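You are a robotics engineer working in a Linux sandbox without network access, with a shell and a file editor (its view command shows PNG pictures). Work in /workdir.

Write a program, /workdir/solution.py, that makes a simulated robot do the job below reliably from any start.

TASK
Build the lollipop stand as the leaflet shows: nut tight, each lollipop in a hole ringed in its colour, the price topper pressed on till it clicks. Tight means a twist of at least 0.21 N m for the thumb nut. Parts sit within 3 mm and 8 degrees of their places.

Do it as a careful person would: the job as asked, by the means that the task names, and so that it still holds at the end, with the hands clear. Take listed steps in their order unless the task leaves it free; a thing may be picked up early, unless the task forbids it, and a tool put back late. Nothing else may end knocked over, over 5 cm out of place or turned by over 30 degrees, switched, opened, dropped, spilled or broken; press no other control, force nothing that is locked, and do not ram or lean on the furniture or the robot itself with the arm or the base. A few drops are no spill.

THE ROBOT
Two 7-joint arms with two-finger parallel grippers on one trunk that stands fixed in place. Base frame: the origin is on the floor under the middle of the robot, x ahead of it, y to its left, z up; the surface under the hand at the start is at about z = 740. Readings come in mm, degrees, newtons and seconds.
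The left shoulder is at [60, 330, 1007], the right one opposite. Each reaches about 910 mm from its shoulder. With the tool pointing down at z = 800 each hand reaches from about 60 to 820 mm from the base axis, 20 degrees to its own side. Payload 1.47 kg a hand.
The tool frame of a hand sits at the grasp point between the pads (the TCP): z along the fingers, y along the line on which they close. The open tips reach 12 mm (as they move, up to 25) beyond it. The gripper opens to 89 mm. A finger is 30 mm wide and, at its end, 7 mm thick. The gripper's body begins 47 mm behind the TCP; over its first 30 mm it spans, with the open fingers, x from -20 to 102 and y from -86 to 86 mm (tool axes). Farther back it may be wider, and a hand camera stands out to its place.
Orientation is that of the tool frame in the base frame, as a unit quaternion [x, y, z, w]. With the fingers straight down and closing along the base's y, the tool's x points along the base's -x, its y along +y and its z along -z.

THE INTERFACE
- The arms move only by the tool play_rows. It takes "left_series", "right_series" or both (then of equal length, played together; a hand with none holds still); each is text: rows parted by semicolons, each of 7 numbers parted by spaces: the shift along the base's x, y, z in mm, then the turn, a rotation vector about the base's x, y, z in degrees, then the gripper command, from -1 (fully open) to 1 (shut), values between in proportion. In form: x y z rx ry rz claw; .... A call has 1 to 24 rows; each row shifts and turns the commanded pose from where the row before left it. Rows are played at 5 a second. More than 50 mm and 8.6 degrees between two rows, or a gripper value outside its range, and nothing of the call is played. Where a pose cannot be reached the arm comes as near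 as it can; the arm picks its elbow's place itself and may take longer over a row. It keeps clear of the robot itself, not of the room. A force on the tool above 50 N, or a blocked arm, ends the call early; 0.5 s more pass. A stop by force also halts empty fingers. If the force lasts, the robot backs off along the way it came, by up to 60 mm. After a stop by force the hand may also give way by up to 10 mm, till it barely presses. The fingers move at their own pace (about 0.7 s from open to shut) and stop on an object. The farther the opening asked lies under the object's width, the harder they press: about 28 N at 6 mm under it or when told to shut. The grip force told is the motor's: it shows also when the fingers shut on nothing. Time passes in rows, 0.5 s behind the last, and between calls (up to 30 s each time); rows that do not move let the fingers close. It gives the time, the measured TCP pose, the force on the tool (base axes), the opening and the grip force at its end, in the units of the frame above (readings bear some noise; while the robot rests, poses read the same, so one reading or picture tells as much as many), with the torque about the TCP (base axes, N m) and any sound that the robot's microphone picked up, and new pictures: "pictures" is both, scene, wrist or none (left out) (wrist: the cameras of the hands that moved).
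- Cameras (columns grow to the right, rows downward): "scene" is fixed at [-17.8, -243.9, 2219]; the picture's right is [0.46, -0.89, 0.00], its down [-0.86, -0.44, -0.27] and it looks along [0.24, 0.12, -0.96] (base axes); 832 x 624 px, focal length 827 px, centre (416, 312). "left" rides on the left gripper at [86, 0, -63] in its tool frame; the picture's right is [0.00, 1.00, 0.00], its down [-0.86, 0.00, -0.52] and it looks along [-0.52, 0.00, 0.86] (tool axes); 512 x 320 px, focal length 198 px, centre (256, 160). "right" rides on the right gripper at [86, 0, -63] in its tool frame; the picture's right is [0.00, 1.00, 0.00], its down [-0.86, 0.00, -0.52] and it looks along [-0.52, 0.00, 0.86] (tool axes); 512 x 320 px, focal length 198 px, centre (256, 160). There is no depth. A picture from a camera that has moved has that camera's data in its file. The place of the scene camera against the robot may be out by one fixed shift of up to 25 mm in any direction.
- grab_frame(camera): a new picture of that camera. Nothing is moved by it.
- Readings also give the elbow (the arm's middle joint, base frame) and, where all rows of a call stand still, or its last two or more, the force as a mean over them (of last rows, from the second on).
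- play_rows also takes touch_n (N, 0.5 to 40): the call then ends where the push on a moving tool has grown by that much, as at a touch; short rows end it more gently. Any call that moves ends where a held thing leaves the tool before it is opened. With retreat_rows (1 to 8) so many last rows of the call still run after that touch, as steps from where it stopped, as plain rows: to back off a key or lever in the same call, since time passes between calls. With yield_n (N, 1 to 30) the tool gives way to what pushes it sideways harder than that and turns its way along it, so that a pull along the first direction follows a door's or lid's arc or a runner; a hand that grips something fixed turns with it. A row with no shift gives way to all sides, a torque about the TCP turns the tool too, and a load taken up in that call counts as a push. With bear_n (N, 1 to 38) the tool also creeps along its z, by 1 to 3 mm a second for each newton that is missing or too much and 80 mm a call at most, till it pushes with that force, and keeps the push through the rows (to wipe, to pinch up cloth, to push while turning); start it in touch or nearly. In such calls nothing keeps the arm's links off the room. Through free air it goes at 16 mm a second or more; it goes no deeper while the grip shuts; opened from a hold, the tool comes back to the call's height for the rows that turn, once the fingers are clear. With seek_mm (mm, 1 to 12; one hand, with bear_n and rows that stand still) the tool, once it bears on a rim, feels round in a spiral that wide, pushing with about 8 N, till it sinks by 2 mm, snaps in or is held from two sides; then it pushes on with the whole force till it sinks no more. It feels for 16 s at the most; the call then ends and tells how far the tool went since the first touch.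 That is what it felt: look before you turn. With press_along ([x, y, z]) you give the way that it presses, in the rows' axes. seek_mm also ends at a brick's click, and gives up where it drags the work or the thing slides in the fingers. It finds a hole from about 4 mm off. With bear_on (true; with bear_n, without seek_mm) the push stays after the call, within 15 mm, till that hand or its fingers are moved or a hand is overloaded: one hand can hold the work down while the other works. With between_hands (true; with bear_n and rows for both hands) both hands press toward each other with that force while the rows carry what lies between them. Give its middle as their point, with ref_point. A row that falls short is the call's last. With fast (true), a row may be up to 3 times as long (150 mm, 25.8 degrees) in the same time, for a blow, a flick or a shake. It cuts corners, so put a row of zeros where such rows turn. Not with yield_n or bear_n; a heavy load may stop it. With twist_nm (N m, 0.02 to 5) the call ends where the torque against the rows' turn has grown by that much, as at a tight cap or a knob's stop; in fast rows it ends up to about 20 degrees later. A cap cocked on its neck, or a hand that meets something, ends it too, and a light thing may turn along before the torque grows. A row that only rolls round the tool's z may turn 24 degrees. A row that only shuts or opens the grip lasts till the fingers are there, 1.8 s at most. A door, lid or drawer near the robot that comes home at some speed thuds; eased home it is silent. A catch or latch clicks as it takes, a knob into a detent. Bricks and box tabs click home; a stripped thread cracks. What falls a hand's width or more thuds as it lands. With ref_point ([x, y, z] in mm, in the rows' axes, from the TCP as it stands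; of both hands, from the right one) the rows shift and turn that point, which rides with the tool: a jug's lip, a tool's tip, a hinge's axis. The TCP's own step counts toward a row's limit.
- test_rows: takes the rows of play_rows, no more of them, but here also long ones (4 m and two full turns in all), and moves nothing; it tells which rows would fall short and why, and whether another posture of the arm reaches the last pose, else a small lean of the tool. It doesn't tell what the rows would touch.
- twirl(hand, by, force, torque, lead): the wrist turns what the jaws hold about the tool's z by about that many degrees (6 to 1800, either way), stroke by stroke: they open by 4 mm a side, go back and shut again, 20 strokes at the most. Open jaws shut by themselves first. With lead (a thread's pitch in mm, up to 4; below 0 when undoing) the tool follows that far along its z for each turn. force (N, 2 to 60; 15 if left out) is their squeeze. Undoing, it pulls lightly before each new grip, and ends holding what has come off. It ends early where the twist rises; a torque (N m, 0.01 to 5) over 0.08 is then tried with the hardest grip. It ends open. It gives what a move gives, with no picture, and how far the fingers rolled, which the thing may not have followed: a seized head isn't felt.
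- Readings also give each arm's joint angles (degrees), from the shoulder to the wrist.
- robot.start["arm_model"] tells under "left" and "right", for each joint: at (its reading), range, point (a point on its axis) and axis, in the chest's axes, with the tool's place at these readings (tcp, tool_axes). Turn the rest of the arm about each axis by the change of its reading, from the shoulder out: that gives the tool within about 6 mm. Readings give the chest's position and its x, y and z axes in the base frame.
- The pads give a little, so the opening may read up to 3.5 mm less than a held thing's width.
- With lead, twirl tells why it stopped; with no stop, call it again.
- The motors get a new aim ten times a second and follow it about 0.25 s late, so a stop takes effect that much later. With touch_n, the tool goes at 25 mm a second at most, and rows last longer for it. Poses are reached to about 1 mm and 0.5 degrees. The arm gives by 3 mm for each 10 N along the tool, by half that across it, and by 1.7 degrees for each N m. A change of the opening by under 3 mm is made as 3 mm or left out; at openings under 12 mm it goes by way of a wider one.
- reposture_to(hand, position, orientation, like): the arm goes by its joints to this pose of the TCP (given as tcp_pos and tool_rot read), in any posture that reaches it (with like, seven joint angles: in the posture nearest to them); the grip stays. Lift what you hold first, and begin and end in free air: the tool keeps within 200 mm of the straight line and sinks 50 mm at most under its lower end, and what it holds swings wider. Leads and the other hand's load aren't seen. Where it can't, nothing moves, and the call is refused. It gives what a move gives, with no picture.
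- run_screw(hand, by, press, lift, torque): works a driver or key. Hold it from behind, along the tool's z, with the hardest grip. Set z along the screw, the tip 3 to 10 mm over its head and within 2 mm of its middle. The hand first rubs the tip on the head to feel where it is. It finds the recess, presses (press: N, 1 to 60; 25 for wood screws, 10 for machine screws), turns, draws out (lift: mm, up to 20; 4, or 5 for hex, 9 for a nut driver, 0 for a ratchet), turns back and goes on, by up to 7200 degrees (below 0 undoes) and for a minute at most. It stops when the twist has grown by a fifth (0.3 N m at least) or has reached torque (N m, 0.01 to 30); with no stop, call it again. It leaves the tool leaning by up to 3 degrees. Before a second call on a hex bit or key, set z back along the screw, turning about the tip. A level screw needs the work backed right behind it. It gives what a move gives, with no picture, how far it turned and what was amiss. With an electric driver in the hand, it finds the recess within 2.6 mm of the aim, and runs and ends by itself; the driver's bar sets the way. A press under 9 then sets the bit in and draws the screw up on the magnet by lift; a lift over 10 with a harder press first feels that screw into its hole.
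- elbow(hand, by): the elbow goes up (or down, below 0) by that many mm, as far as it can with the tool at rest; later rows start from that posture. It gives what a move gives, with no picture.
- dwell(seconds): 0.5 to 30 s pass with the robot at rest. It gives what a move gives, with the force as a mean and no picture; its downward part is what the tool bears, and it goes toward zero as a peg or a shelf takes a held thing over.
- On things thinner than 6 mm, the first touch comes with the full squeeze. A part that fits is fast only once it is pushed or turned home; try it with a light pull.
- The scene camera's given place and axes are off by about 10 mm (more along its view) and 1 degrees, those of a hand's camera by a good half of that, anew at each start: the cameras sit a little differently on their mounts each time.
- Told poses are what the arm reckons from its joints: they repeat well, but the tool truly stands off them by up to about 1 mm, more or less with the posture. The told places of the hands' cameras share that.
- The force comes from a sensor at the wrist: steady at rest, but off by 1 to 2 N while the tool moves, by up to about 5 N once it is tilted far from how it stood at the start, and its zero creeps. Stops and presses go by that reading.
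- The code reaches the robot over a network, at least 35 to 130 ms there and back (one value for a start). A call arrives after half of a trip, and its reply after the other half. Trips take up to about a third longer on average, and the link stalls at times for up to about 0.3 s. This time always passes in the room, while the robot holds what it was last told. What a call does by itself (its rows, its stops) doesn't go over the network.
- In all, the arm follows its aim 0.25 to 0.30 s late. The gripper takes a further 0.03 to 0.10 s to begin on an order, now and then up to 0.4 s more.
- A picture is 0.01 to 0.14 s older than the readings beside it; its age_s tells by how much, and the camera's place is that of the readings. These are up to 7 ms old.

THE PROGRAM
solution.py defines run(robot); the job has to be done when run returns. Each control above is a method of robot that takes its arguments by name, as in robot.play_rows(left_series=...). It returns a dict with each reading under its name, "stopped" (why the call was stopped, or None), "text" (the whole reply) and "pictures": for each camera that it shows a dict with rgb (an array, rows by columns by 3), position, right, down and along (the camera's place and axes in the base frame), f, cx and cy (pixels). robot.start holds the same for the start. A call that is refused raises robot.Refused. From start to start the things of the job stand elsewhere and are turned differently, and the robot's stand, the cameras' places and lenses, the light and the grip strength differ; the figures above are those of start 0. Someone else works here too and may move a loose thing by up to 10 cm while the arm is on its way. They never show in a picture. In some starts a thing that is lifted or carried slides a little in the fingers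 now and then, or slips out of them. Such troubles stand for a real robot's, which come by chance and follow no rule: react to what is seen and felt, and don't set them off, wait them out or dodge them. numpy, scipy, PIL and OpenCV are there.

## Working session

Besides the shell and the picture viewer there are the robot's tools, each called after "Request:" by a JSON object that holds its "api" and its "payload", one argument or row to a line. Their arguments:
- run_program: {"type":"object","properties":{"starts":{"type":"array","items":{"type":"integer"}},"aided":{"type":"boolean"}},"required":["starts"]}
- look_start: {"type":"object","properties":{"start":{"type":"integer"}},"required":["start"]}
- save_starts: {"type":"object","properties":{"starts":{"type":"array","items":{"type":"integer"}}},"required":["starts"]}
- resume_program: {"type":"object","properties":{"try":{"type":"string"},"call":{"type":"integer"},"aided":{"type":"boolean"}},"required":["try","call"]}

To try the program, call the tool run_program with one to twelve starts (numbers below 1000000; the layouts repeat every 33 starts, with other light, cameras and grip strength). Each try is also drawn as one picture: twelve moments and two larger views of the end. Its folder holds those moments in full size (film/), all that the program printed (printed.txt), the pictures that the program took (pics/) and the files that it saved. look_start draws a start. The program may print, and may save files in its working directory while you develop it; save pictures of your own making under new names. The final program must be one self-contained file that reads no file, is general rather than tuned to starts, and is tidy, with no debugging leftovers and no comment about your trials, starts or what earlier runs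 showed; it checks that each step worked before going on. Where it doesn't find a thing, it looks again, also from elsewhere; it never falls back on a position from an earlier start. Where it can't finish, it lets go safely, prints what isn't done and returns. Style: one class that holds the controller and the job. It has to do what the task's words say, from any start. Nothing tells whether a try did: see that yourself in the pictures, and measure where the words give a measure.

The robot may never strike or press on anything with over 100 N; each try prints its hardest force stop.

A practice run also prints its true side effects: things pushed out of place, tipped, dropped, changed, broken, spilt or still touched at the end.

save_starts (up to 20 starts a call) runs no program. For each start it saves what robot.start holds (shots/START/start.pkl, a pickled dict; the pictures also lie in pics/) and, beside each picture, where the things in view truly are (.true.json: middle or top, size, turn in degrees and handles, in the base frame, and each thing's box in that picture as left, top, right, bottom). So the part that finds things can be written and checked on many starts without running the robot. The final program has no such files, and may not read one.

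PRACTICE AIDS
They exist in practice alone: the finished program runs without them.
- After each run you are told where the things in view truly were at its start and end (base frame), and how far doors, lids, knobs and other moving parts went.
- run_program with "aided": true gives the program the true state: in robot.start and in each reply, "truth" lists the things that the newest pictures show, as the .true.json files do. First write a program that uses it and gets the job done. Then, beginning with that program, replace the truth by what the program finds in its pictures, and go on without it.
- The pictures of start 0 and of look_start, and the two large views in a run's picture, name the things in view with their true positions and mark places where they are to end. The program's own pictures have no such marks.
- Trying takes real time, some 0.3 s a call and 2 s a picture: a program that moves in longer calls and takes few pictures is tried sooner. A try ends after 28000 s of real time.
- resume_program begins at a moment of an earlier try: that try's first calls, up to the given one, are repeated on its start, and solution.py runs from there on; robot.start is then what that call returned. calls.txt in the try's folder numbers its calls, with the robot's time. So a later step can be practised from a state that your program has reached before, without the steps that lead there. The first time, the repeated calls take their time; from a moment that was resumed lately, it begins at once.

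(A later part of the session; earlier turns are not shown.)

```bash
cd /workdir; cat src/p_job.py
```

```text
    # ------------------------------------------------------------ the column

    def lying(self, kind):
        things = [t for t in self.loose if t.kind == kind]
        if not things:
            raise Setback(f"no {kind} is to be seen")
        return things

    def holes(self, colour):
        """The free holes ringed in a colour: each as its tier's place in the stack and its ring's number."""
        return [(k, n) for k, part in enumerate(self.stack) for n, ring in enumerate(RINGS.get(part.kind, ()))
                if ring[0] == colour and (k, n) not in self.planted]

    def standing(self, hole):
        """A lollipop as it stands in a hole."""
        colour = RINGS[self.stack[hole[0]].kind][hole[1]][0]
        return make_thing(colour, self.hole_place(hole) + (STICK - HOLE_DEPTH) * UP, DOWN)

    def hole_place(self, hole):
        part = self.stack[hole[0]]
        return part.place + part.rot @ RINGS[part.kind][hole[1]][1]

    def finished_solid(self):
        """The stand as it will be."""
        foot = self.stack[0]
        parts = [make_thing(kind, foot.place + seat * UP, foot.rot) for kind, seat, _ in COLUMN]
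        return solid_of([foot, *parts, *(make_thing(colour, p.place + p.rot @ at + (STICK - HOLE_DEPTH) * UP, DOWN)
                                         for p in parts for colour, at in RINGS.get(p.kind, ()))])

    def crowding(self):
        """The loose parts that the finished stand would cover or keep the hands from."""
        axis, stand = self.stack[0].place, self.finished_solid()
        fixed = solid_of([t for t in self.loose if t.kind in FIXTURES])
        for thing in self.loose:
            near = norm(solid_of([thing])[:, :2] - axis[:2]).min()
            if thing.kind not in (*FIXTURES, "large tier") and near < 190:
                if near < 104 or best_grasp(self.arms, all_grasps(thing), np.r_[stand, fixed], limit=4) is None:
                    yield thing

    def make_room(self):
        """Moves aside what lies too near the foot, while the hands can still get at it."""
        for _ in range(8):
            thing = next((t for t in self.crowding() if best_grasp(self.arms, all_grasps(t), self.solid(t))), None)
            if thing is None:
                return
            self.relocate(thing, HANDS if thing.kind in LYING else ["left"])

    def plan_threading(self, kind, seat, leans):
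        """The best part of a kind, with a grasp that brings it onto the post; and the hands that reach the post."""
        foot, yaws = self.stack[0], np.arange(0, 360, 10)
        solid = solid_of(self.loose + self.stack[1:]) if leans[0] else self.solid()
        costs = {(h, lean): delivery_costs(self.arms[h], [upright_grip(kind, foot.place + seat * UP, yaw, lean) for yaw in yaws],
                                           50, solid, POST_TOP + 15 - seat) + 0.5 * (h not in self.sighted)
                 for h in HANDS for lean in leans}

        def sequel_for(thing):
            def sequel(hand, grasp):
                spins = yaws - grasp.yaw
                if kind in RINGS:
                    spins = azimuth(foot.rot[:, 0]) - azimuth(thing.rot[:, 0]) + np.arange(0, 360, 90)
                dear = costs[hand, grasp.lean][np.round((grasp.yaw + spins) / 10).astype(int) % len(yaws)]
                dear = dear + np.abs(wrap(spins)) / 300
                return dear.min(), spins[dear.argmin()]
            return sequel
        plans = [(best_grasp(self.arms, upright_grasps(t, leans), self.solid(t), sequel_for(t)), t) for t in self.lying(kind)]
        able = [h for h in HANDS if any(np.isfinite(costs[h, lean]).any() for lean in leans)]
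        return *min(plans, key=lambda plan: plan[0].cost if plan[0] else np.inf), able

    def thread(self, kind, seat, leans):
        """Brings a part down the post onto its seat."""
        self.sight_stand("left")
        if kind == "large tier":
            self.make_room()
        for _ in range(7):
            grasp, thing, able = self.plan_threading(kind, seat, leans)
            if not able:
                raise Setback("no hand reaches the post")
            if grasp is None:
                self.relocate(thing, able[:1])
            elif grasp.hand not in self.sighted:
                self.sight_stand(grasp.hand)
            elif self.pick(thing, grasp):
                break
        else:
            raise Setback(f"no hand can bring the {kind} to the post")
        hand = grasp.hand
        yaw = azimuth(self.carried(hand).rot[:, 0]) + grasp.plan
        if kind in RINGS:
            yaw += wrap(azimuth(self.stack[0].rot[:, 0]) - yaw, 90)
        self.travel(hand, self.on_post(hand, POST_TOP + 15, yaw), look=True)
        self.check_stand(hand)
        self.lower(hand, seat, yaw)
        self.stack.append(make_thing(kind, self.stack[0].place + seat * UP, turn(azimuth(self.carried(hand).rot[:, 0]) * UP)))
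        if kind == "nut" and self.holding(hand):
            self.screw(hand)
        else:
            self.release(hand, 50)
        self.leave_post(hand)

    def leave_post(self, hand):
        self.shift(hand, (TABLE + POST_TOP + 45 - self.aim[hand][0][2]) * UP, step=25, look=True)
        self.check_stand(hand)

    def on_post(self, hand, height, yaw):
        """The tool's pose that holds its part upright on the post's axis."""
        return compose((self.stack[0].place + height * UP, turn(yaw * UP)), inverse(pose_of(self.held[hand])))

    def check_stand(self, hand):
        """Checks the stand's place by a hand's newest picture, as far as its load leaves the stand in sight."""
        view, gauge = self.view(hand), self.gauges()[-1]
        if self.held[hand] is not None:
            view = behind(view, [self.carried(hand)])
        seen = fit([altered(gauge, views=[view])], (8, 4, 2, 1.5))
        if seen.sighted >= 40 and (seen.support < 0.3 or norm(seen.place - gauge.place) > 5):
            raise Setback("the stand is not where it was")

    def lower(self, hand, seat, yaw):
        """Lowers a held part over the stud and along the post till it bears on its seat, or slips down to it."""
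        held, twists, stalls = self.held[hand], [7, -7, 14, -14, 22, -22, 30, -30, 38, -38, 45], 0
        end = seat + 7 * (held.kind == "nut")
        self.settle(hand, self.on_post(hand, POST_TOP + 3, yaw), held.place)
        self.check_load(hand)
        while self.holding(hand):
            height = self.height(hand)
            if height < end - 9:
                raise Setback(f"the {held.kind} met no seat")
            if stalls == 3 or norm((self.carried(hand).place - self.stack[0].place)[:2]) > 11:
                raise Setback(f"the {held.kind} does not go down the post")
            goal, step = next((goal, step) for goal, step in ((POST_TOP - 8, 2), (max(TAPER[1], end + 6), 5),
                                                              (max(TAPER[0], end + 6), 3), (end + 6, 5), (end - 12, 2))
                              if goal < height - 2)
            if not self.shift(hand, (goal - height) * UP, step=step, touch_n=4) or not self.holding(hand):
                continue
            height = self.height(hand)
            if height < end + 2.5:
                return
            self.move(hand, rest=3, bear_n=5, seek_mm=4 + 2 * stalls if height > POST_TOP - 6 else 2, press_along=[0, 0, -1])
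            if self.height(hand) < height - 2:
                stalls = 0
            elif height < min(end + 12, POST_TOP - 8):
                return
            elif held.kind in RINGS and TAPER[0] < height < TAPER[1] and twists:
                self.shift(hand, (TAPER[1] - height) * UP, step=5)
                self.settle(hand, self.on_post(hand, TAPER[1], yaw + twists.pop(0)), held.place)
            else:
                stalls += 1
                self.shift(hand, 4 * UP)
                self.settle(hand, self.on_post(hand, height + 4, yaw), held.place)

    def height(self, hand):
        """How high over the table a hand has its load."""
        return self.carried(hand).place[2] - TABLE

    def screw(self, hand):
        """Turns the nut between the fingers down the thread till it is tight."""
        self.held[hand] = None
        for _ in range(6):
            stopped = self.call("twirl", hand=hand, by=1080, force=20, torque=TIGHT, lead=PITCH)["stopped"]
            self.aim[hand], self.gap[hand] = self.pose(hand), self.opening(hand)
            if stopped and "torque asked for" in stopped:
                self.tight = True
                return
        raise Setback("the nut does not come tight")

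    def tighten(self):
        """Takes hold again of a nut that sits loose on the stud, and tightens it."""
        nut = altered(self.stack[-1], place=self.stack[-1].place + 4 * UP)
        grasp = best_grasp(self.arms, upright_grasps(nut, (0,)), solid_of(self.loose + self.stack[:-2]))
        if grasp is None:
            raise Setback("no hand reaches the nut")
        if grasp.hand not in self.sighted:
            return self.sight_stand(grasp.hand)
        self.park(OTHER[grasp.hand])
        self.gap[grasp.hand] = grasp.opening
        self.travel(grasp.hand, raised(grasp.pose, HOVER), look=True)
        self.check_stand(grasp.hand)
        self.settle(grasp.hand, raised(grasp.pose, 25))
        if self.shift(grasp.hand, -25 * UP, step=5, touch_n=4) or not self.pinch(grasp.hand, grasp.width):
            raise self.mishap(grasp.hand, grasp.pose, "the fingers did not close on the nut")
        self.screw(grasp.hand)
        self.leave_post(grasp.hand)

    # --------------------------------------------------------- the lollipops

    def plan_passing(self, kind, targets):
        """The best thing of a kind, with a grasp from which the other hand can stand it at one of the targets.

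        The targets are places for the thing, by a key each."""
        solid, ends = self.solid(), {}
        yaws = np.arange(0, 360, 15) if kind in COLOURS else azimuth(self.stack[0].rot[:, 0]) + np.arange(0, 360, 90)
        for hand in HANDS:
            for lean in (0, -10, -20):
                options = [(key, (place - rot @ axial_grip(kind, lean)[0], rot))
                           for key, place in targets.items() for rot in (tool_axes(yaw, lean) for yaw in yaws)]
                costs = delivery_costs(self.arms[hand], [pose for _, pose in options], 36, solid, 50)
                if kind in COLOURS:
                    mouths = np.array([self.hole_place(hole) for hole, _ in options])
                    costs += blindness([raised(pose, HOLE_DEPTH + 8) for _, pose in options], mouths, solid)
                ends[hand, lean] = costs.min() + abs(lean + 5) / 15 + 0.5 * (hand not in self.sighted), options[costs.argmin()]

        def sequel_for(thing):
            def sequel(hand, grasp):
                giving, best = compose(inverse(pose_of(thing)), grasp.pose), (np.inf, None)
                for lean in (0, -10, -20):
                    cost, (key, pose) = ends[OTHER[hand], lean]
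                    for taking in taking_poses(kind, giving, lean) if cost < best[0] else ():
                        total = cost + tightness(passing_room(giving, grasp.width + 22, taking), 15, 5)
                        best = min(best, (total, (lean, taking, key, pose)), key=lambda entry: entry[0])
                return best
            return sequel
        best = None, self.lying(kind)[0]
        for thing in self.lying(kind):
            grasp = best_grasp(self.arms, (socket_grasps if kind == "topper" else stick_grasps)(thing), self.solid(thing),
                               sequel_for(thing), best[0].cost if best[0] else np.inf)
            best = (grasp, thing) if grasp else best
        return best

    def fetch(self, kind, targets):
        """Gets a lollipop or the topper into the hand that is to stand it. Gives the hand, the target's key and the pose."""
        for _ in range(8):
            grasp, thing = self.plan_passing(kind, targets())
            if grasp is None:
                self.relocate(thing, HANDS)
            elif OTHER[grasp.hand] not in self.sighted:
                self.sight_stand(OTHER[grasp.hand])
            elif self.pick(thing, grasp):
                lean, taking, key, pose = grasp.plan
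                self.hand_over(grasp.hand, lean, taking)
                return OTHER[grasp.hand], key, pose
        raise Setback(f"no hand can bring the {kind} to the stand")

    def plant(self, colour):
        """Stands a lollipop in a free hole of its colour."""
        hand, hole, pose = self.fetch(colour, lambda: {hole: self.standing(hole).place for hole in self.holes(colour)})
        self.held[hand].slack = vec(1.2, 0.3, 3.5, 0.02, 0.02, 0.02)
        self.travel(hand, raised(pose, HOLE_DEPTH + 30), look=True)
        toward = unit(pose[1][:, 0] * vec(1, 1, 0))
        for offset in (0, 0, 2, -2, 3.5, -3.5):
            self.aim_stick(hand, self.find_ring(hand, hole), pose[1])
            if self.insert(hand, self.find_ring(hand, hole) + offset * toward, pose[1]):
                break
        else:
            raise self.mishap(hand, pose, f"the {colour} lollipop does not go into its hole")
        self.release(hand, 38)
        self.shift(hand, 45 * UP, step=15, look=True)
        self.planted.add(hole)
        if shows(self.standing(hole), [self.view(hand)]) is False:
            raise Setback(f"the {colour} lollipop does not stand in its hole")

    def find_ring(self, hand, hole):
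        """The place of a hole, by its ring in a hand's newest picture."""
        held = self.held[hand]
        ring = fit([altered(held, place=self.hole_place(hole), rot=np.eye(3), parts=[spot(held.kind, 9.25, 0)],
                            solid=beads(0 * UP), slack=ROUND, views=[self.view(hand)])], (7, 4, 2, 1.5))
        if ring.support < 0.4:
            raise Setback(f"the {held.kind} ring is not where it was")
        return ring.place

    def insert(self, hand, mouth, rot):
        """Lowers the held stick into a hole, and tells whether it bears on the bottom.

        If it meets the tier's top instead, that tells just how far it stands out from the hand, and it is lifted again."""
        tip, pose = self.stick_pose(hand, mouth, rot)
        self.move(hand, raised(pose, 13), step=12)
        self.settle(hand, raised(pose, 7), tip)
        touched = self.shift(hand, -(HOLE_DEPTH + 14) * UP, step=2.5, touch_n=3)
        self.check_load(hand)
        depth, held = pose[0][2] - self.pose(hand)[0][2], self.held[hand]
        if touched and depth > 7:
            return True
        if touched:
            self.held[hand] = altered(held, place=held.place - (depth + 1) * held.rot[:, 2], slack=vec(2, 0.3, 0.3, 0.02, 0.02, 0.02))
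        self.shift(hand, (max(depth, 0) + 26) * UP, step=10, look=True)
        return False

    def aim_stick(self, hand, mouth, rot):
        """Holds a lollipop's tip before plain wood beside a hole, where it shows best, and measures how it points."""
        view, held, solid = self.view(hand), self.held[hand], self.solid()
        tip, (_, upright) = self.stick_pose(hand, mouth, rot)
        sight = unit(upright @ (CAMERA - tip))
        spots = mouth + np.concatenate([away * heading(np.arange(0, 360, 20.0)) for away in (18, 24)])
        patch = slab(14, 8, 0, 3)[:, :3] @ turn(azimuth(sight) * UP).T - 3 * unit(sight * vec(1, 1, 0))
        tips = spots + 18 / sight[2] * sight
        poses = [(place - upright @ tip, upright) for place in tips]
        axis = self.stack[0].place[:2]
        overhang = norm((spots[:, None] + patch)[..., :2] - axis).max(1) - norm(mouth[:2] - axis) - 9
        costs = (30 * (1 - shown([view], "wood", spots[:, None] + patch).mean(1)) + np.maximum(overhang, 0) / 2 + norm(tips - mouth) / 15
                 + blindness(poses, tips, solid) + tightness(self.room_along(hand, poses, solid, cKDTree(solid[:, :3]))[0], 10, 4))
        if np.isfinite(costs.min()):
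            self.move(hand, poses[costs.argmin()], step=15, look=True)
        view = self.view(hand)
        view = in_frame(view, *view.tool)
        head = fit([altered(held, views=[view])], (6, 3, 2, 1.5)).place
        way, clarity = held_stick(view, head, held.rot[:, 2])
        self.held[hand] = put(held, (head, frame(way, EX) if clarity > 0.2 else held.rot))
        if norm(rot @ self.held[hand].rot[:, 2] + UP) > 0.25:
            raise Setback(f"the {held.kind} lollipop sits askew in the fingers")

    def stick_pose(self, hand, target, rot):
        """A held stick's tip in the tool frame, and the tool's pose, near some axes, that stands it upright at a target."""
        held = self.held[hand]
        tip, rot = held.place + STICK * held.rot[:, 2], swing(rot @ held.rot[:, 2], -UP) @ rot
        return tip, (target - rot @ tip, rot)

    # ------------------------------------------------------------ the topper

    def crown(self):
        """Presses the price topper onto the stud till it clicks.

        It first sets the socket's rim on the stud, to feel how far the socket stands out from the hand."""
        hand, _, (place, rot) = self.fetch("topper", lambda: {"stud": self.stack[0].place + STUD * UP})
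        self.travel(hand, raised((place, rot), 45), look=True)
        self.check_stand(hand)
        view = self.view(hand)
        self.find_socket(hand, view)
        self.touch_stud(hand, rot, 8 * rot[:, 1], 10)
        self.held[hand].place = self.held[hand].place + (POST_TOP - self.height(hand)) * UP @ rot
        self.find_socket(hand, view)
        self.sounds = ""
        for reach in (4, 7, 10):
            self.shift(hand, (POST_TOP + 4 - self.height(hand)) * UP, step=5)
            self.touch_stud(hand, rot, 0 * UP, 4)
            self.move(hand, rest=8, bear_n=8, press_along=[0, 0, -1])
            if self.height(hand) > POST_TOP - 4:
                self.move(hand, rest=3, bear_n=8, seek_mm=reach, press_along=[0, 0, -1])
            if self.height(hand) < POST_TOP - 4:
                break
        else:
            raise Setback("the topper does not go onto the stud")
        self.press_home(hand)
        self.stack.append(put(self.held[hand], (self.stack[0].place + STUD * UP, self.carried(hand).rot)))
        self.release(hand, 30)
        self.shift(hand, 60 * UP, step=15)

    def find_socket(self, hand, view):
        """Measures in a view how far the held topper's socket lies off the tool's axis."""
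        held = self.held[hand]
        socket = fit([altered(held, parts=held.parts[:1], views=[in_frame(view, *view.tool)],
                              slack=vec(4, 0.5, 0.02, 0.02, 0.02, 0.02))], (6, 4, 2, 1.5))
        if socket.support < 0.3:
            raise Setback("the topper sits askew in the fingers")
        self.held[hand] = put(held, pose_of(socket))

    def touch_stud(self, hand, rot, aside, height):
        """Lowers the topper, from a height over the stud and so far aside of it, till it touches."""
        socket = self.held[hand].place
        self.settle(hand, (self.stack[0].place + (POST_TOP + height) * UP + aside - rot @ socket, rot), socket)
        touched = self.shift(hand, -(height + 12) * UP, step=2, touch_n=3)
        self.check_load(hand)
        if not touched:
            raise Setback("the topper does not meet the stud")

    def press_home(self, hand):
        """Presses ever harder on the topper till it snaps; failing that, tries with a light pull whether it is fast."""
        for force in (16, 24, 32, 38, 38):
            if "snap" in self.sounds:
                break
            self.move(hand, rest=10, bear_n=force, press_along=[0, 0, -1])
        height = self.height(hand)
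        self.move(hand, rest=6, bear_n=1, press_along=[0, 0, -1])
        if "snap" not in self.sounds:
            self.shift(hand, 8 * UP, step=1, touch_n=3)
            if self.height(hand) > height + 2:
                raise Setback("the topper does not click")

    # --------------------------------------------------------------- the job

    def back_off(self, hand):
        """Takes a hand straight up from whatever it was at."""
        if self.held[hand] is None:
            self.grip(hand, max(self.gap[hand], min(self.opening(hand) + 15, 50)))
        place = self.aim[hand][0]
        near = self.stack and norm(place[:2] - self.stack[0].place[:2]) < 130
        clear = TABLE + (POST_TOP + (105 if self.held[hand] is not None else 70) if near else 110)
        if place[2] < clear:
            self.shift(hand, (clear - place[2]) * UP, step=20)

    def free_hands(self):
        """Lays down what the hands hold, and parks them."""
        for hand in HANDS:
            self.back_off(hand)
        for hand in sorted(HANDS, key=lambda h: self.held[h] is not None):
            if self.held[hand] is not None:
                self.lay_down(hand)
            self.park(hand)

    def persist(self, done, step, *arguments):
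        """Works at a step till it is done; after a setback it frees the hands and takes a fresh look at everything."""
        setbacks, troubled = 0, False
        while troubled or not done():
            try:
                if troubled:
                    self.free_hands()
                    self.survey()
                    troubled = False
                else:
                    step(*arguments)
                    setbacks = 0
            except Setback as setback:
                print(f"Setback: {setback}.")
                setbacks, troubled = setbacks + 1, True
                if setbacks > PATIENCE:
                    raise

    def undone(self):
        """What is still to do."""
        tasks = [f"put the {kind} on the post" for kind, _, _ in COLUMN[max(len(self.stack) - 1, 0):]]
        tasks += ["tighten the nut"] * (not self.tight)
        for colour in COLOURS:
            count = COUNTS[colour] - sum(t.kind == colour for t in self.built())
            tasks += [f"stand {count} {colour} lollipop(s)"] * (count > 0)
        return tasks + ["press the topper on"] * (len(self.stack) < len(COLUMN) + 2)

    def work(self):
        """Does the leaflet's steps in their order, looks the stand over, and makes good what is missing."""
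        self.persist(lambda: self.stack, self.find_foot)
        for count, part in enumerate(COLUMN, 2):
            self.persist(lambda: len(self.stack) >= count, self.thread, *part)
        self.persist(lambda: self.tight, self.tighten)
        for _ in range(3):
            for colour in COLOURS:
                self.persist(lambda: not self.holes(colour), self.plant, colour)
            self.persist(lambda: len(self.stack) > len(COLUMN) + 1, self.crown)
            self.free_hands()
            self.survey()
            if not any(self.holes(colour) for colour in COLOURS):
                return

    def find_foot(self):
        self.survey()
        if not self.stack:
            raise Setback("the stand's foot is not to be seen")

    def let_go(self):
        """Frees the hands; where that fails, sets a load down gently right below its hand."""
        try:
            self.free_hands()
        except Setback:
            for hand in HANDS:
                if self.held[hand] is not None:
                    self.shift(hand, (TABLE - self.aim[hand][0][2]) * UP, step=5, touch_n=2.5)
                    self.release(hand, 50)
                    self.back_off(hand)

    def build(self):
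        try:
            self.work()
        except Setback as setback:
            print(f"Stopping: {setback}.")
        self.let_go()
        print("Not done: " + "; ".join(self.undone()) + "." if self.undone() else "The stand is built.")


def run(robot):
    StandBuilder(robot).build()
```

```bash
cd /workdir; ./lg 028_start62 0 40 | head -60; ./lg 028_start62 560 620 | head -70; cat dev/shim.py
```

```text
# survey @0
 1 5.4 r24 l [474.1,126.6,1009.8] g88.8 F[-0.1,0.0,0.1] r [469.5,-499.9,1009.5] g88.8 F[-0.3,0.0,0.1] 
 2 7.7 r8 [pic] l [469.2,100.8,1010.4] g88.8 F[-0.3,0.2,0.1] r [469.5,-499.8,1009.6] g88.8 F[-0.3,0.3,0.0] 
 3 9.6 r6 [pic] l [469.2,291.5,1010.2] g88.8 F[-0.1,0.2,0.1] r [469.6,-309.1,1009.6] g88.8 F[-0.3,0.4,0.3] 
 4 11.6 r6 [pic] l [469.0,481.4,1010.1] g88.8 F[-0.1,0.2,0.0] r [469.1,-119.1,1009.5] g88.8 F[-0.4,0.3,0.5] 
 5 15.7 r17 [pic] l [568.5,561.5,1010.2] g88.8 F[0.2,-0.1,0.0] r [568.4,-38.8,1009.7] g88.8 F[-0.1,0.2,-0.1] 
 6 17.7 r6 [pic] l [567.8,371.0,1010.1] g88.8 F[0.4,-0.1,0.0] r [568.6,-229.8,1009.7] g88.8 F[0.0,0.2,-0.3] 
 7 19.7 r6 [pic] l [568.1,180.7,1009.8] g88.8 F[0.0,-0.1,-0.1] r [568.7,-420.0,1009.7] g88.8 F[-0.2,0.0,0.0] 
 => survey missing [] planted 0 
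 foot[522. 117.5 740. ] yaw-0.0 s0.98 st1.00
 large tier[708.1 526.7 740. ] yaw7.3 s0.92 st1.00
 block[ 543.1 -338.9 740. ] yaw0.1 s0.91 st1.00
 leaflet[811.5 -12.8 740. ] yaw-2.1 s0.47 st1.00
 small tier[483.2 425.1 740. ] yaw20.1 s0.89 st1.00
 peg block[ 580.9 -180.4 740. ] yaw-0.3 s0.80 st1.00
 topper[ 656. -195.7 751.3] az61 el-4 s0.68 st1.00
 spacer[566.4 580. 740. ] yaw0.0 s1.00 st1.00
 spacer[509.8 270.8 740. ] yaw0.0 s0.92 st1.00
 nut[ 609.4 -504.4 740. ] yaw0.0 s0.90 st1.00
 collar[805.5 314.9 740. ] yaw-0.0 s0.96 st1.00
 red[ 658.9 -417.8 752.5] az179 el-7 s0.76 st0.49
 red[ 727.1 -368.6 752.5] az-35 el-7 s0.73 st0.40
 red[514. -35.3 752.5] az-50 el-7 s0.71 st0.33
 red[ 613.4 -311.5 777.2] az46 el-21 s0.59 st0.37
 green[646.5 -83.9 752.5] az92 el-7 s0.76 st0.42
 green[ 697.3 -452.5 752.5] az42 el-7 s0.71 st0.46
 green[ 617.3 -269.1 752.5] az161 el-7 s0.67 st0.40
 green[ 736.7 -127.1 752.5] az78 el-7 s0.65 st0.34
 yellow[ 459.7 -189.8 752.5] az-53 el-7 s0.77 st0.43
 yellow[ 368.1 -207.6 752.5] az144 el-7 s0.73 st0.46
 yellow[497. -53.4 752.5] az-179 el-7 s0.66 st0.39
 yellow[ 768.9 -285.5 752.5] az-130 el-7 s0.61 st0.38 cpu13.5
# thread spacer 16 (35,39) @7
## sight_stand left @7
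 9 35.0 r7 r [308.8,-558.0,1038.5] g88.8 F[0.1,0.1,0.3] 
 10 37.2 reposture_to r0 r [310.0,-559.5,1039.8] g88.8 F[0.0,-0.1,0.2] 
 12 40.5 r13 l [307.9,561.2,1039.9] g88.8 F[-0.1,-0.1,-0.1] 
 13 42.5 reposture_to r0 l [310.0,559.9,1039.5] g88.8 F[0.0,0.0,0.0] 
 15 47.4 r21 [pic] l [530.0,81.9,952.3] g88.8 F[0.2,-0.2,0.0] 
 17 50.0 r10 [pic] l [518.4,81.1,951.6] g88.8 F[0.1,0.0,-0.1] 
 19 52.8 r10 [pic] l [536.6,149.8,952.0] g88.8 F[0.0,0.0,-0.2] 
 21 55.2 r9 [pic] l [500.7,147.6,951.7] g88.8 F[0.1,0.1,0.0] 
 => sight_stand foot[521.8 117.6 740. ] yaw9.5 s0.98 (foot[521.8 117.6 740. ] yaw9.5 s0.98) [ 6.8 -8.8 -6.9 -0.1 -0.3 0.1] cpu0.6
## pick spacer[566.4 580. 740. ] yaw0.0 s1.00 grasp(left [566.4 567.1 770.5] lean[35. -0. 0.] yaw90 o50 w29.7 c0.0) @21
 23 61.2 r23 [pic] l [564.3,567.6,846.2] g50.0 F[-0.2,0.1,0.0] 
 24 62.2 r1 l [563.9,567.0,803.2] g50.0 F[0.1,0.1,0.2] 
 25 64.2 r7 touch_n=5 l [566.1,567.6,771.0] g50.0 F[-0.1,0.1,0.0] 
 26 65.4 r1 l [566.2,567.6,771.2] g29.6 F[-0.1,0.1,0.3] 
 27 66.5 r2 l [566.3,567.4,783.5] g29.6 F[-0.2,0.2,-0.2] 
 28 67.8 r3 l [566.1,566.7,846.3] g29.6 F[-0.1,0.1,0.0] 
 => pick ['spacer[ 7.8 -0. 32.7] yaw-89.9 s1.00'] cpu0.1
 33 72.5 r17 [pic] l [520.1,105.3,962.6] g29.6 F[0.0,0.3,-0.1] 
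## check_stand left @33
 => check_stand foot[521.8 117.6 740. ] yaw9.5 s0.98 cpu0.0
## lower left 16 0.0 @33
 34 73.5 r2 l [519.7,105.4,951.2] g29.6 F[-0.2,0.2,-0.1] 
 35 74.5 r2 l [521.5,105.7,951.1] g29.6 F[-0.3,0.0,0.0] 
 36 76.3 r6 touch_n=4 l [521.3,105.5,938.3] g29.6 F[-0.2,0.2,0.0] 
 37 78.3 r7 touch_n=4 l [521.1,105.3,908.7] g29.6 F[-0.2,0.2,-0.1] 
 38 80.9 r10 touch_n=4 l [522.1,105.2,882.0] g29.6 F[-0.4,0.0,0.0] 
 560 1139.1 r11 touch_n=3 r [483.4,138.7,942.0] g24.8 F[0.5,-0.1,1.7] T
 561 1140.5 r1 r [483.4,138.7,942.0] g38.0 F[0.3,-0.6,1.2] 
 562 1141.9 r4 [pic] r [483.6,138.3,986.8] g38.0 F[0.7,-0.5,1.2] 
# plant yellow @562
## pick yellow[ 459.2 -189.8 752.5] az-52 el-7 s0.74 grasp(left [ 485.1 -223.6 766.5] lean[0. 0. 0.] yaw128 o26 w4.0 c0.3) @562
 564 1147.8 r17 r [310.7,-557.6,1039.0] g38.0 F[0.5,-0.2,1.1] 
 567 1153.2 r21 [pic] l [484.5,-222.6,842.1] g44.0 F[-0.3,-0.2,0.0] 
 568 1154.2 r1 l [484.3,-222.6,841.8] g26.0 F[0.0,-0.2,0.3] 
 569 1155.9 r1 l [485.1,-223.0,799.8] g26.0 F[-0.3,-0.2,0.3] 
 570 1158.7 r7 touch_n=5 l [485.0,-223.8,766.7] g26.0 F[-0.1,-0.1,0.3] 
 571 1159.9 r1 l [485.1,-223.8,766.6] g4.0 F[-0.1,-0.1,0.2] 
 572 1160.9 r2 l [485.0,-224.0,779.4] g4.0 F[-0.1,-0.2,0.1] 
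 573 1162.0 r3 l [483.7,-223.4,841.1] g0.0 F[0.0,-0.1,-0.2] stopped in row 3 (left hand): the held thing left the tool; the commanded pose is now the measured one
!! SETBACK the yellow has slipped out of the left hand
# free_hands @573
 574 1163.0 r1 l [483.7,-223.5,840.9] g14.8 F[-0.2,0.0,0.2] 
 575 1163.8 r1 l [484.1,-223.2,850.0] g14.8 F[0.0,0.0,0.3] 
 576 1165.7 r1 r [309.8,-558.4,1039.1] g50.0 F[0.7,-0.5,1.2] 
 578 1170.3 r19 l [310.5,559.8,1039.8] g14.8 F[-0.1,-0.1,0.3] 
# survey @578
 579 1173.5 r13 [pic] l [469.9,99.1,1009.6] g88.8 F[-0.3,0.1,0.4] r [469.3,-498.4,1008.9] g88.8 F[0.6,0.1,1.1] 
 580 1175.4 r6 [pic] l [470.2,289.7,1010.5] g88.8 F[-0.3,0.0,0.5] r [469.3,-308.2,1009.4] g88.8 F[0.2,-0.5,1.2] 
 581 1177.3 r6 [pic] l [470.4,480.3,1010.5] g88.8 F[-0.4,0.0,0.5] r [469.3,-118.6,1009.2] g88.8 F[0.3,-0.2,1.4] 
 582 1181.3 r17 [pic] l [569.7,560.3,1010.4] g88.8 F[0.0,-0.2,0.2] r [568.6,-38.7,1008.9] g88.8 F[0.8,-0.1,0.9] 
 583 1183.4 r6 [pic] l [569.3,368.9,1010.3] g88.8 F[0.3,-0.1,0.2] r [568.6,-228.9,1008.9] g88.8 F[0.6,-0.2,0.7] 
 584 1185.4 r6 [pic] l [569.2,179.2,1010.7] g88.8 F[0.1,-0.1,0.2] r [568.4,-418.9,1009.5] g88.8 F[0.5,-0.4,1.1] 
 585 1192.7 r11 [pic] l [339.2,519.8,1010.8] g88.8 F[0.0,-0.1,0.3] r [338.4,-78.7,1008.8] g88.8 F[0.4,-0.2,0.9] 
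 586 1194.3 r5 [pic] l [339.5,339.8,1010.0] g88.8 F[0.0,0.0,0.3] r [337.8,-258.9,1009.1] g88.8 F[0.4,0.1,0.6] 
 587 1196.0 r5 [pic] l [339.5,159.1,1010.0] g88.8 F[0.1,0.0,0.3] r [338.6,-438.8,1009.3] g88.8 F[0.5,-0.2,0.9] 
 588 1199.2 r11 [pic] l [449.9,59.3,1010.5] g88.8 F[-0.2,0.1,0.6] r [448.8,-539.0,1009.0] g88.8 F[0.4,0.1,1.4] 
 589 1201.0 r5 [pic] l [449.2,240.1,1009.9] g88.8 F[0.0,0.1,0.5] r [448.6,-358.3,1008.7] g88.8 F[0.2,0.1,1.3] 
 590 1203.6 r5 [pic] l [449.6,419.9,1010.7] g88.8 F[-0.1,0.0,0.3] r [449.0,-178.9,1009.1] g88.8 F[0.4,0.3,1.5] 
 591 1209.9 r9 [pic] l [379.1,108.8,1010.1] g88.8 F[0.0,0.2,0.4] r [378.8,-489.1,1008.8] g88.8 F[0.2,0.1,1.1] 
 592 1212.6 r6 [pic] l [378.6,329.0,1010.4] g88.8 F[0.0,0.0,0.2] r [378.6,-269.7,1009.3] g88.8 F[0.6,0.1,1.2] 
 593 1214.6 r6 [pic] l [379.3,550.0,1009.7] g88.8 F[-0.1,0.1,0.3] r [378.3,-48.8,1009.5] g88.8 F[0.1,-0.1,1.2] 
 594 1217.4 r7 [pic] l [599.3,458.9,1010.5] g88.8 F[0.0,0.0,0.5] r [597.9,-138.2,1009.4] g88.8 F[0.6,-0.1,1.0] 
 595 1219.1 r5 [pic] l [599.2,288.4,1010.7] g88.8 F[-0.1,0.0,0.4] r [597.7,-309.5,1008.7] g88.8 F[0.5,-0.1,1.6] 
 596 1220.9 r5 [pic] l [599.6,119.2,1010.8] g88.8 F[0.0,0.1,0.4] r [597.7,-478.8,1009.4] g88.8 F[0.3,-0.2,1.2] 
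 => survey missing ['yellow'] planted 9 
 foot[520.9 115.1 740. ] yaw9.5 s0.98 st1.00
 block[ 543.4 -339.3 740. ] yaw0.2 s0.92 st1.00
 leaflet[811.5 -13.3 740. ] yaw-1.9 s0.45 st1.00
 peg block[ 580.1 -180.4 740. ] yaw0.4 s0.78 st1.00
 topper[ 656.6 -196.4 752.2] az61 el-5 s0.68 st1.00
 yellow[ 484.3 -218.6 752.5] az-52 el-7 s0.77 st0.38
 yellow[ 769.3 -285.8 752.5] az-130 el-7 s0.67 st0.39 cpu12.1
# plant yellow @596
## pick yellow[ 484.3 -218.6 752.5] az-52 el-7 s0.77 grasp(right [ 510.2 -252.5 766.5] lean[0. 0. 0.] yaw128 o26 w4.0 c0.3) @596
 598 1228.8 r12 l [308.6,559.8,1040.1] g88.8 F[-0.3,-0.1,0.3] 
 600 1231.9 r8 [pic] r [508.8,-252.4,840.5] g44.4 F[0.6,-0.5,1.2] 
 601 1233.2 r1 r [509.5,-251.6,840.6] g26.4 F[0.4,-0.3,1.5] 
 602 1234.0 r1 r [508.5,-250.6,797.5] g26.4 F[0.3,-0.4,1.0] 
 603 1236.0 r7 touch_n=5 r [510.4,-252.8,765.6] g26.4 F[0.3,-0.3,1.4] 
 604 1237.2 r1 r [510.4,-252.9,765.7] g4.0 F[0.2,-0.6,1.7] 
 605 1238.2 r2 r [510.1,-252.3,777.5] g4.0 F[0.3,-0.5,1.5] 
 606 1239.5 r3 r [510.3,-252.8,840.2] g4.0 F[0.6,-0.3,1.2] 
 => pick ['yellow[-43. -0. 13.5] az-0 el7 s0.81'] cpu0.1
## hand_over right 0 pose([ 0. 0. -15.] lean[0. 0. 0.] yaw-0) @606
 608 1241.8 r7 r [458.5,-190.4,840.5] g4.0 F[0.2,-0.5,1.5] 
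 612 1246.4 r18 l [457.7,-110.8,904.6] g44.8 F[0.5,-0.2,0.0] 
 613 1247.4 r2 [pic] l [457.8,-110.8,904.7] g44.8 F[0.2,-0.4,0.2] r [458.6,-190.5,840.4] g4.0 F[0.5,-0.6,1.6] 
 614 1248.3 r1 l [459.0,-111.5,897.7] g44.8 F[0.2,-0.3,0.1] 
 615 1250.3 r7 touch_n=4 l [459.9,-133.9,871.4] g44.8 F[0.1,-0.2,0.0] 
 616 1251.5 r1 l [459.4,-133.9,871.3] g24.8 F[-0.7,-0.2,0.6] 
 617 1252.5 r1 r [458.7,-190.6,840.4] g26.0 F[0.4,-0.5,1.5] 
 618 1253.8 r3 r [458.5,-231.3,885.6] g26.0 F[0.0,-0.6,1.8] 
 620 1257.1 r9 r [308.8,-559.1,1038.1] g26.0 F[0.6,-0.6,1.2] 
 => hand_over ['yellow[ 0. 0. 15.] az0 el90 s0.81'] cpu0.6
# dev only: logs calls, records views and snapshots; resumes from /workdir/dev/resume.txt
import re as _re, pickle as _pk, time as _tm, traceback as _tb, os as _os, sys as _sys
np.set_printoptions(precision=1, suppress=True, linewidth=200)
_B = StandBuilder
def _slim(t):
    return None if t is None else {k: v for k, v in vars(t).items() if k in ('kind', 'place', 'rot', 'width', 'support', 'stick', 'tries', 'seen_by')}
def _fat(d):
    return None if d is None else altered(make_thing(d['kind'], d['place'], d['rot']), **{k: v for k, v in d.items() if k not in ('kind',)})
class StandBuilder(_B):
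    def __init__(s, robot):
        s.n = 0; s.lg = open('log.txt', 'w', buffering=1); s.vf = open('views.pkl', 'wb'); s.pic = {}; s.depth = 0
        snap = None
        if 'arm_model' not in robot.start or robot.start.get('t', 0) > 1:
            f = open('/workdir/dev/resume.txt').read().split()
            snap = _pk.load(open(f'/workdir/runs/{f[0]}/snap{int(f[1]):04d}.pkl', 'rb'))
            for k in ('arm_model', 'chest position', 'chest axes'): robot.start.setdefault(k, snap['start'][k])
        s.start0 = {k: robot.start[k] for k in ('arm_model', 'chest position', 'chest axes')}
        super().__init__(robot)
        if snap:
            s.n = snap['n']
            for k, v in snap['plain'].items(): setattr(s, k, v)
            s.sounds = ''
            s.loose = [_fat(t) for t in snap['loose']]; s.stack = [_fat(t) for t in snap['stack']]
            s.planted = set(snap['planted']); s.held = {k: _fat(t) for k, t in snap['held'].items()}
            s.references = []
            for d, vs in snap['references']:
                t = _fat(d); t.views = [_load_view(v, s) for v in vs]; s.references.append(t)
    def note(s, *a): print(*a, file=s.lg)
    def snap(s):
        skip = ('robot', 'state', 'arms', 'loose', 'stack', 'planted', 'held', 'references', 'n', 'lg', 'vf', 'pic', 'start0', 'depth')
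        _pk.dump(dict(n=s.n, start=s.start0, plain={k: v for k, v in vars(s).items() if k not in skip},
                      loose=[_slim(t) for t in s.loose], stack=[_slim(t) for t in s.stack], planted={k: _slim(s.standing(k)) for k in s.planted},
                      held={k: _slim(t) for k, t in s.held.items()},
                      references=[(_slim(t), [v.rec for v in t.views]) for t in s.references]), open(f'snap{s.n:04d}.pkl', 'wb'))
    def call(s, control, **o):
        try: r = super().call(control, **o)
        except Setback as e:
            s.note('REFUSED', control, str(e)[:300], {k: str(v)[:200] for k, v in o.items()}); raise
        s.n += 1
        if control == 'test_rows':
            if 'fall short' in r['text']: s.note('  %4d test' % s.n, r['text'][:200])
            return r
        for h in (r.get('pictures') or {}): s.pic[h] = s.n
        hs = [h for h in HANDS if h + '_series' in o or o.get('hand') == h]
        extra = [l for l in r['text'].split('\n') if not l.startswith(('left_', 'right_', 'chest', 't:', 'left joints', 'right joints', 'pictures'))]
        opt = ' '.join(f'{k}={v}' for k, v in o.items() if not k.endswith('_series') and k not in ('pictures', 'hand', 'position', 'orientation', 'like'))
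        rows = max([o[k].count(';') + 1 for k in o if k.endswith('_series')] + [0])
        s.note('  %4d %6.1f' % (s.n, r.get('t', 0)), '' if control == 'play_rows' else control, f'r{rows}', opt, '[pic]' if r.get('pictures') else '',
               *[f"{h[0]} {s.state[h + '_tcp_pos']} g{s.opening(h)} F{s.state[h + '_ft_force']}{(' M' + str(s.state[h + '_moment'])) if len(o) > 2 else ''} J{np.round(s.state[h + '_joint angles']).astype(int).tolist()} e{s.state[h + '_elbow'][2]:.0f}".replace(', ', ',') for h in hs],
               _re.sub('the force on the tool changed[^|]*', 'TOUCH', ' | '.join(extra))[:400] if extra else '')
        return r
    def view(s, hand):
        v = super().view(hand); p = s.state['pictures'][hand]
        _os.makedirs('v', exist_ok=True); _f = _os.path.abspath(f'v/{s.pic.get(hand, s.n):03d}_{hand}.png')
        if not _os.path.exists(_f): cv2.imwrite(_f, v.rgb[..., ::-1])
        v.rec = dict(file=_f, n=s.pic.get(hand, s.n), hand=hand, tool=v.tool, gap=s.opening(hand), mount=s.mounts[hand].copy(),
                     balance=s.balance.get(hand), held=_slim(s.held[hand]), pic={k: p[k] for k in ('position', 'right', 'down', 'along', 'f', 'cx', 'cy')})
        _pk.dump(v.rec, s.vf); s.vf.flush()
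        return v
def _load_view(rec, s):
    v = make_view(dict(rec['pic'], rgb=cv2.imread(rec['file'].replace('/pics/','/v/'))[..., ::-1]), rec['hand'], rec['tool'], rec['gap'], s.mounts[rec['hand']])
    find_tones(v, s.balance[rec['hand']]); v.rec = rec
    return v
def _brief(a):
    if isinstance(a, SimpleNamespace):
        if hasattr(a, 'kind'): return f'{a.kind}{a.place}' + (f' az{azimuth(a.rot[:, 2]):.0f} el{np.degrees(np.arcsin(a.rot[2, 2])):.0f}' if a.kind in LYING else f' yaw{azimuth(a.rot[:, 0]):.1f}') + f' s{a.support:.2f}'
        if hasattr(a, 'opening'): return f'grasp({getattr(a, "hand", "")} {a.pose[0]} lean{split_rotation(a.pose[1])[0]} yaw{split_rotation(a.pose[1])[1]:.0f} o{a.opening} w{a.width} c{a.cost:.1f})'
    if isinstance(a, tuple) and len(a) == 2 and np.shape(a[1]) == (3, 3): return f'pose({a[0]} lean{split_rotation(a[1])[0]} yaw{split_rotation(a[1])[1]:.0f})'
    if isinstance(a, (list, tuple)): return '(' + ','.join(_brief(x) for x in a[:5]) + ')' if not (a and hasattr(a[0], 'rgb')) else f'{len(a)}views'
    if callable(a) or isinstance(a, dict): return '.'
    return str(np.round(a, 1)) if isinstance(a, (float, np.ndarray)) else str(a)
def _trace(name, top=False, after=None):
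    f = getattr(StandBuilder, name, None)
    if f is None: return
    def g(s, *a, **k):
        if top and not any(s.held.values()): s.snap()
        s.note('#' * (1 + s.depth), name, *[_brief(x) for x in a], f'@{s.n}'); s.depth += 1; t0 = _tm.process_time()
        try: r = f(s, *a, **k)
        except Setback as e:
            if not getattr(e, 'told', 0): s.note('!! SETBACK', e); e.told = 1; print(f'[{s.n} {name}]', end=' ')
            raise
        finally: s.depth -= 1
        if after: s.note('   =>', name, after(s, r, *a), 'cpu%.1f' % (_tm.process_time() - t0))
        return r
    setattr(StandBuilder, name, g)
for _n in ('thread', 'plant', 'crown', 'free_hands'): _trace(_n, True)
for _n in ('pick', 'hand_over', 'relocate', 'lay_down', 'lower', 'screw', 'tighten'): _trace(_n, after=lambda s, r, *a: [_brief(t) for t in s.held.values() if t is not None])
_trace('survey', True, lambda s, r: f'missing {s.missing()} planted {len(s.planted)} mounts {s.mounts}\n      ' + '\n      '.join(_brief(t) + f' st{t.stick:.2f}' for t in s.stack[:1] + s.loose))
_trace('sight_stand', after=lambda s, r, h: f'{_brief(s.stack[0])} {_brief(s.gauges())} {s.mounts[h]}')
_trace('look_closer', after=lambda s, r, *a: _brief(r))
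_trace('find_socket', after=lambda s, r, h, *a: f'{s.held[h].place}')
_trace('check_stand', after=lambda s, r, *a: _brief(s.gauges()[-1]))
_trace('aim_stick', after=lambda s, r, h, *a: f'hole {a[0]} tip {s.held[h].place + STICK * s.held[h].rot[:, 2]} head {s.held[h].place}')
if _os.path.exists('/workdir/dev/patch.py'): exec(open('/workdir/dev/patch.py').read())
def run(robot):
    b = StandBuilder(robot)
    try: b.build()
    except Exception: print(_tb.format_exc()[-900:]); b.note(_tb.format_exc())
    b.snap(); print('calls', b.n, 't', b.state['t'], 'cpu %.0f' % _tm.process_time(), 'stack', len(b.stack), 'planted', len(b.planted), 'tight', b.tight)
```

```bash
cd /workdir; grep -n "pick yellow\|SETBACK\|# survey\|look_closer\|relocate\|lay_down\|  yellow\[" runs/028_start62/log.txt | cut -c1-200 | head -70; ls runs/028_start62 | head -80
```

```text
1:# survey @0
29:      yellow[ 459.7 -189.8  752.5] az-53 el-7 s0.77 st0.43
30:      yellow[ 368.1 -207.6  752.5] az144 el-7 s0.73 st0.46
31:      yellow[497.  -53.4 752.5] az-179 el-7 s0.66 st0.39
32:      yellow[ 768.9 -285.5  752.5] az-130 el-7 s0.61 st0.38 cpu13.5
160:!! SETBACK the fingers did not close on the collar
166:# survey @114
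189:      yellow[ 459.6 -189.8  752.5] az-53 el-7 s0.77 st0.43
190:      yellow[ 368.  -207.7  752.5] az144 el-10 s0.72 st0.42
191:      yellow[ 769.1 -285.8  752.5] az-130 el-7 s0.67 st0.41
192:      yellow[497.1 -54.  752.5] az-180 el-7 s0.60 st0.41 cpu8.3
315:!! SETBACK the red has slipped out of the left hand
320:# survey @235
352:      yellow[ 368.2 -208.1  752.5] az143 el-7 s0.79 st0.49
353:      yellow[ 459.2 -189.8  752.5] az-52 el-7 s0.74 st0.42
354:      yellow[ 769.1 -285.1  752.5] az-129 el-7 s0.61 st0.39 cpu15.4
426:## relocate red[ 761.7 -115.6  752.5] az-136 el-7 s0.62 (left,right) @321
437:### lay_down right (left,right) @331
443:   => lay_down [] cpu0.1
444:   => relocate [] cpu2.3
586:## relocate green[ 790.9 -147.6  752.5] az87 el-7 s0.66 (left,right) @469
597:### lay_down right (left,right) @480
603:   => lay_down [] cpu0.1
604:   => relocate [] cpu2.7
646:## pick yellow[ 368.2 -208.1  752.5] az143 el-7 s0.79 grasp(left [ 334.1 -182.4  766.5] lean[0. 0. 0.] yaw143 o26 w4.0 c0.3) @528
682:## pick yellow[ 459.2 -189.8  752.5] az-52 el-7 s0.74 grasp(left [ 485.1 -223.6  766.5] lean[0. 0. 0.] yaw128 o26 w4.0 c0.3) @562
691:!! SETBACK the yellow has slipped out of the left hand
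697:# survey @578
722:      yellow[ 484.3 -218.6  752.5] az-52 el-7 s0.77 st0.38
723:      yellow[ 769.3 -285.8  752.5] az-130 el-7 s0.67 st0.39 cpu12.1
725:## pick yellow[ 484.3 -218.6  752.5] az-52 el-7 s0.77 grasp(right [ 510.2 -252.5  766.5] lean[0. 0. 0.] yaw128 o26 w4.0 c0.3) @596
761:## pick yellow[ 769.3 -285.8  752.5] az-130 el-7 s0.67 grasp(right [ 742.1 -318.7  766.5] lean[0. 0. 0.] yaw-130 o26 w4.0 c0.3) @633
797:!! SETBACK no yellow is to be seen
803:# survey @674
829:!! SETBACK no yellow is to be seen
835:# survey @698
861:!! SETBACK no yellow is to be seen
867:# survey @722
893:!! SETBACK no yellow is to be seen
900:# survey @747
926:!! SETBACK no yellow is to be seen
932:# survey @771
958:!! SETBACK no yellow is to be seen
964:# survey @795
990:!! SETBACK no yellow is to be seen
997:# survey @820
1023:!! SETBACK no yellow is to be seen
calls.txt
film
film.png
log.txt
pics
printed.txt
snap0000.pkl
snap0007.pkl
snap0042.pkl
snap0063.pkl
snap0083.pkl
snap0103.pkl
snap0109.pkl
snap0114.pkl
snap0120.pkl
snap0139.pkl
snap0171.pkl
snap0205.pkl
snap0231.pkl
snap0235.pkl
snap0253.pkl
snap0287.pkl
snap0321.pkl
snap0368.pkl
snap0404.pkl
snap0435.pkl
snap0469.pkl
snap0528.pkl
snap0562.pkl
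snap0573.pkl
snap0578.pkl
snap0596.pkl
snap0633.pkl
snap0669.pkl
snap0674.pkl
snap0692.pkl
snap0698.pkl
snap0716.pkl
snap0722.pkl
snap0740.pkl
snap0747.pkl
snap0765.pkl
snap0771.pkl
snap0789.pkl
snap0795.pkl
snap0813.pkl
snap0820.pkl
snap0838.pkl
snap0844.pkl
solution.py
v
views.pkl
```

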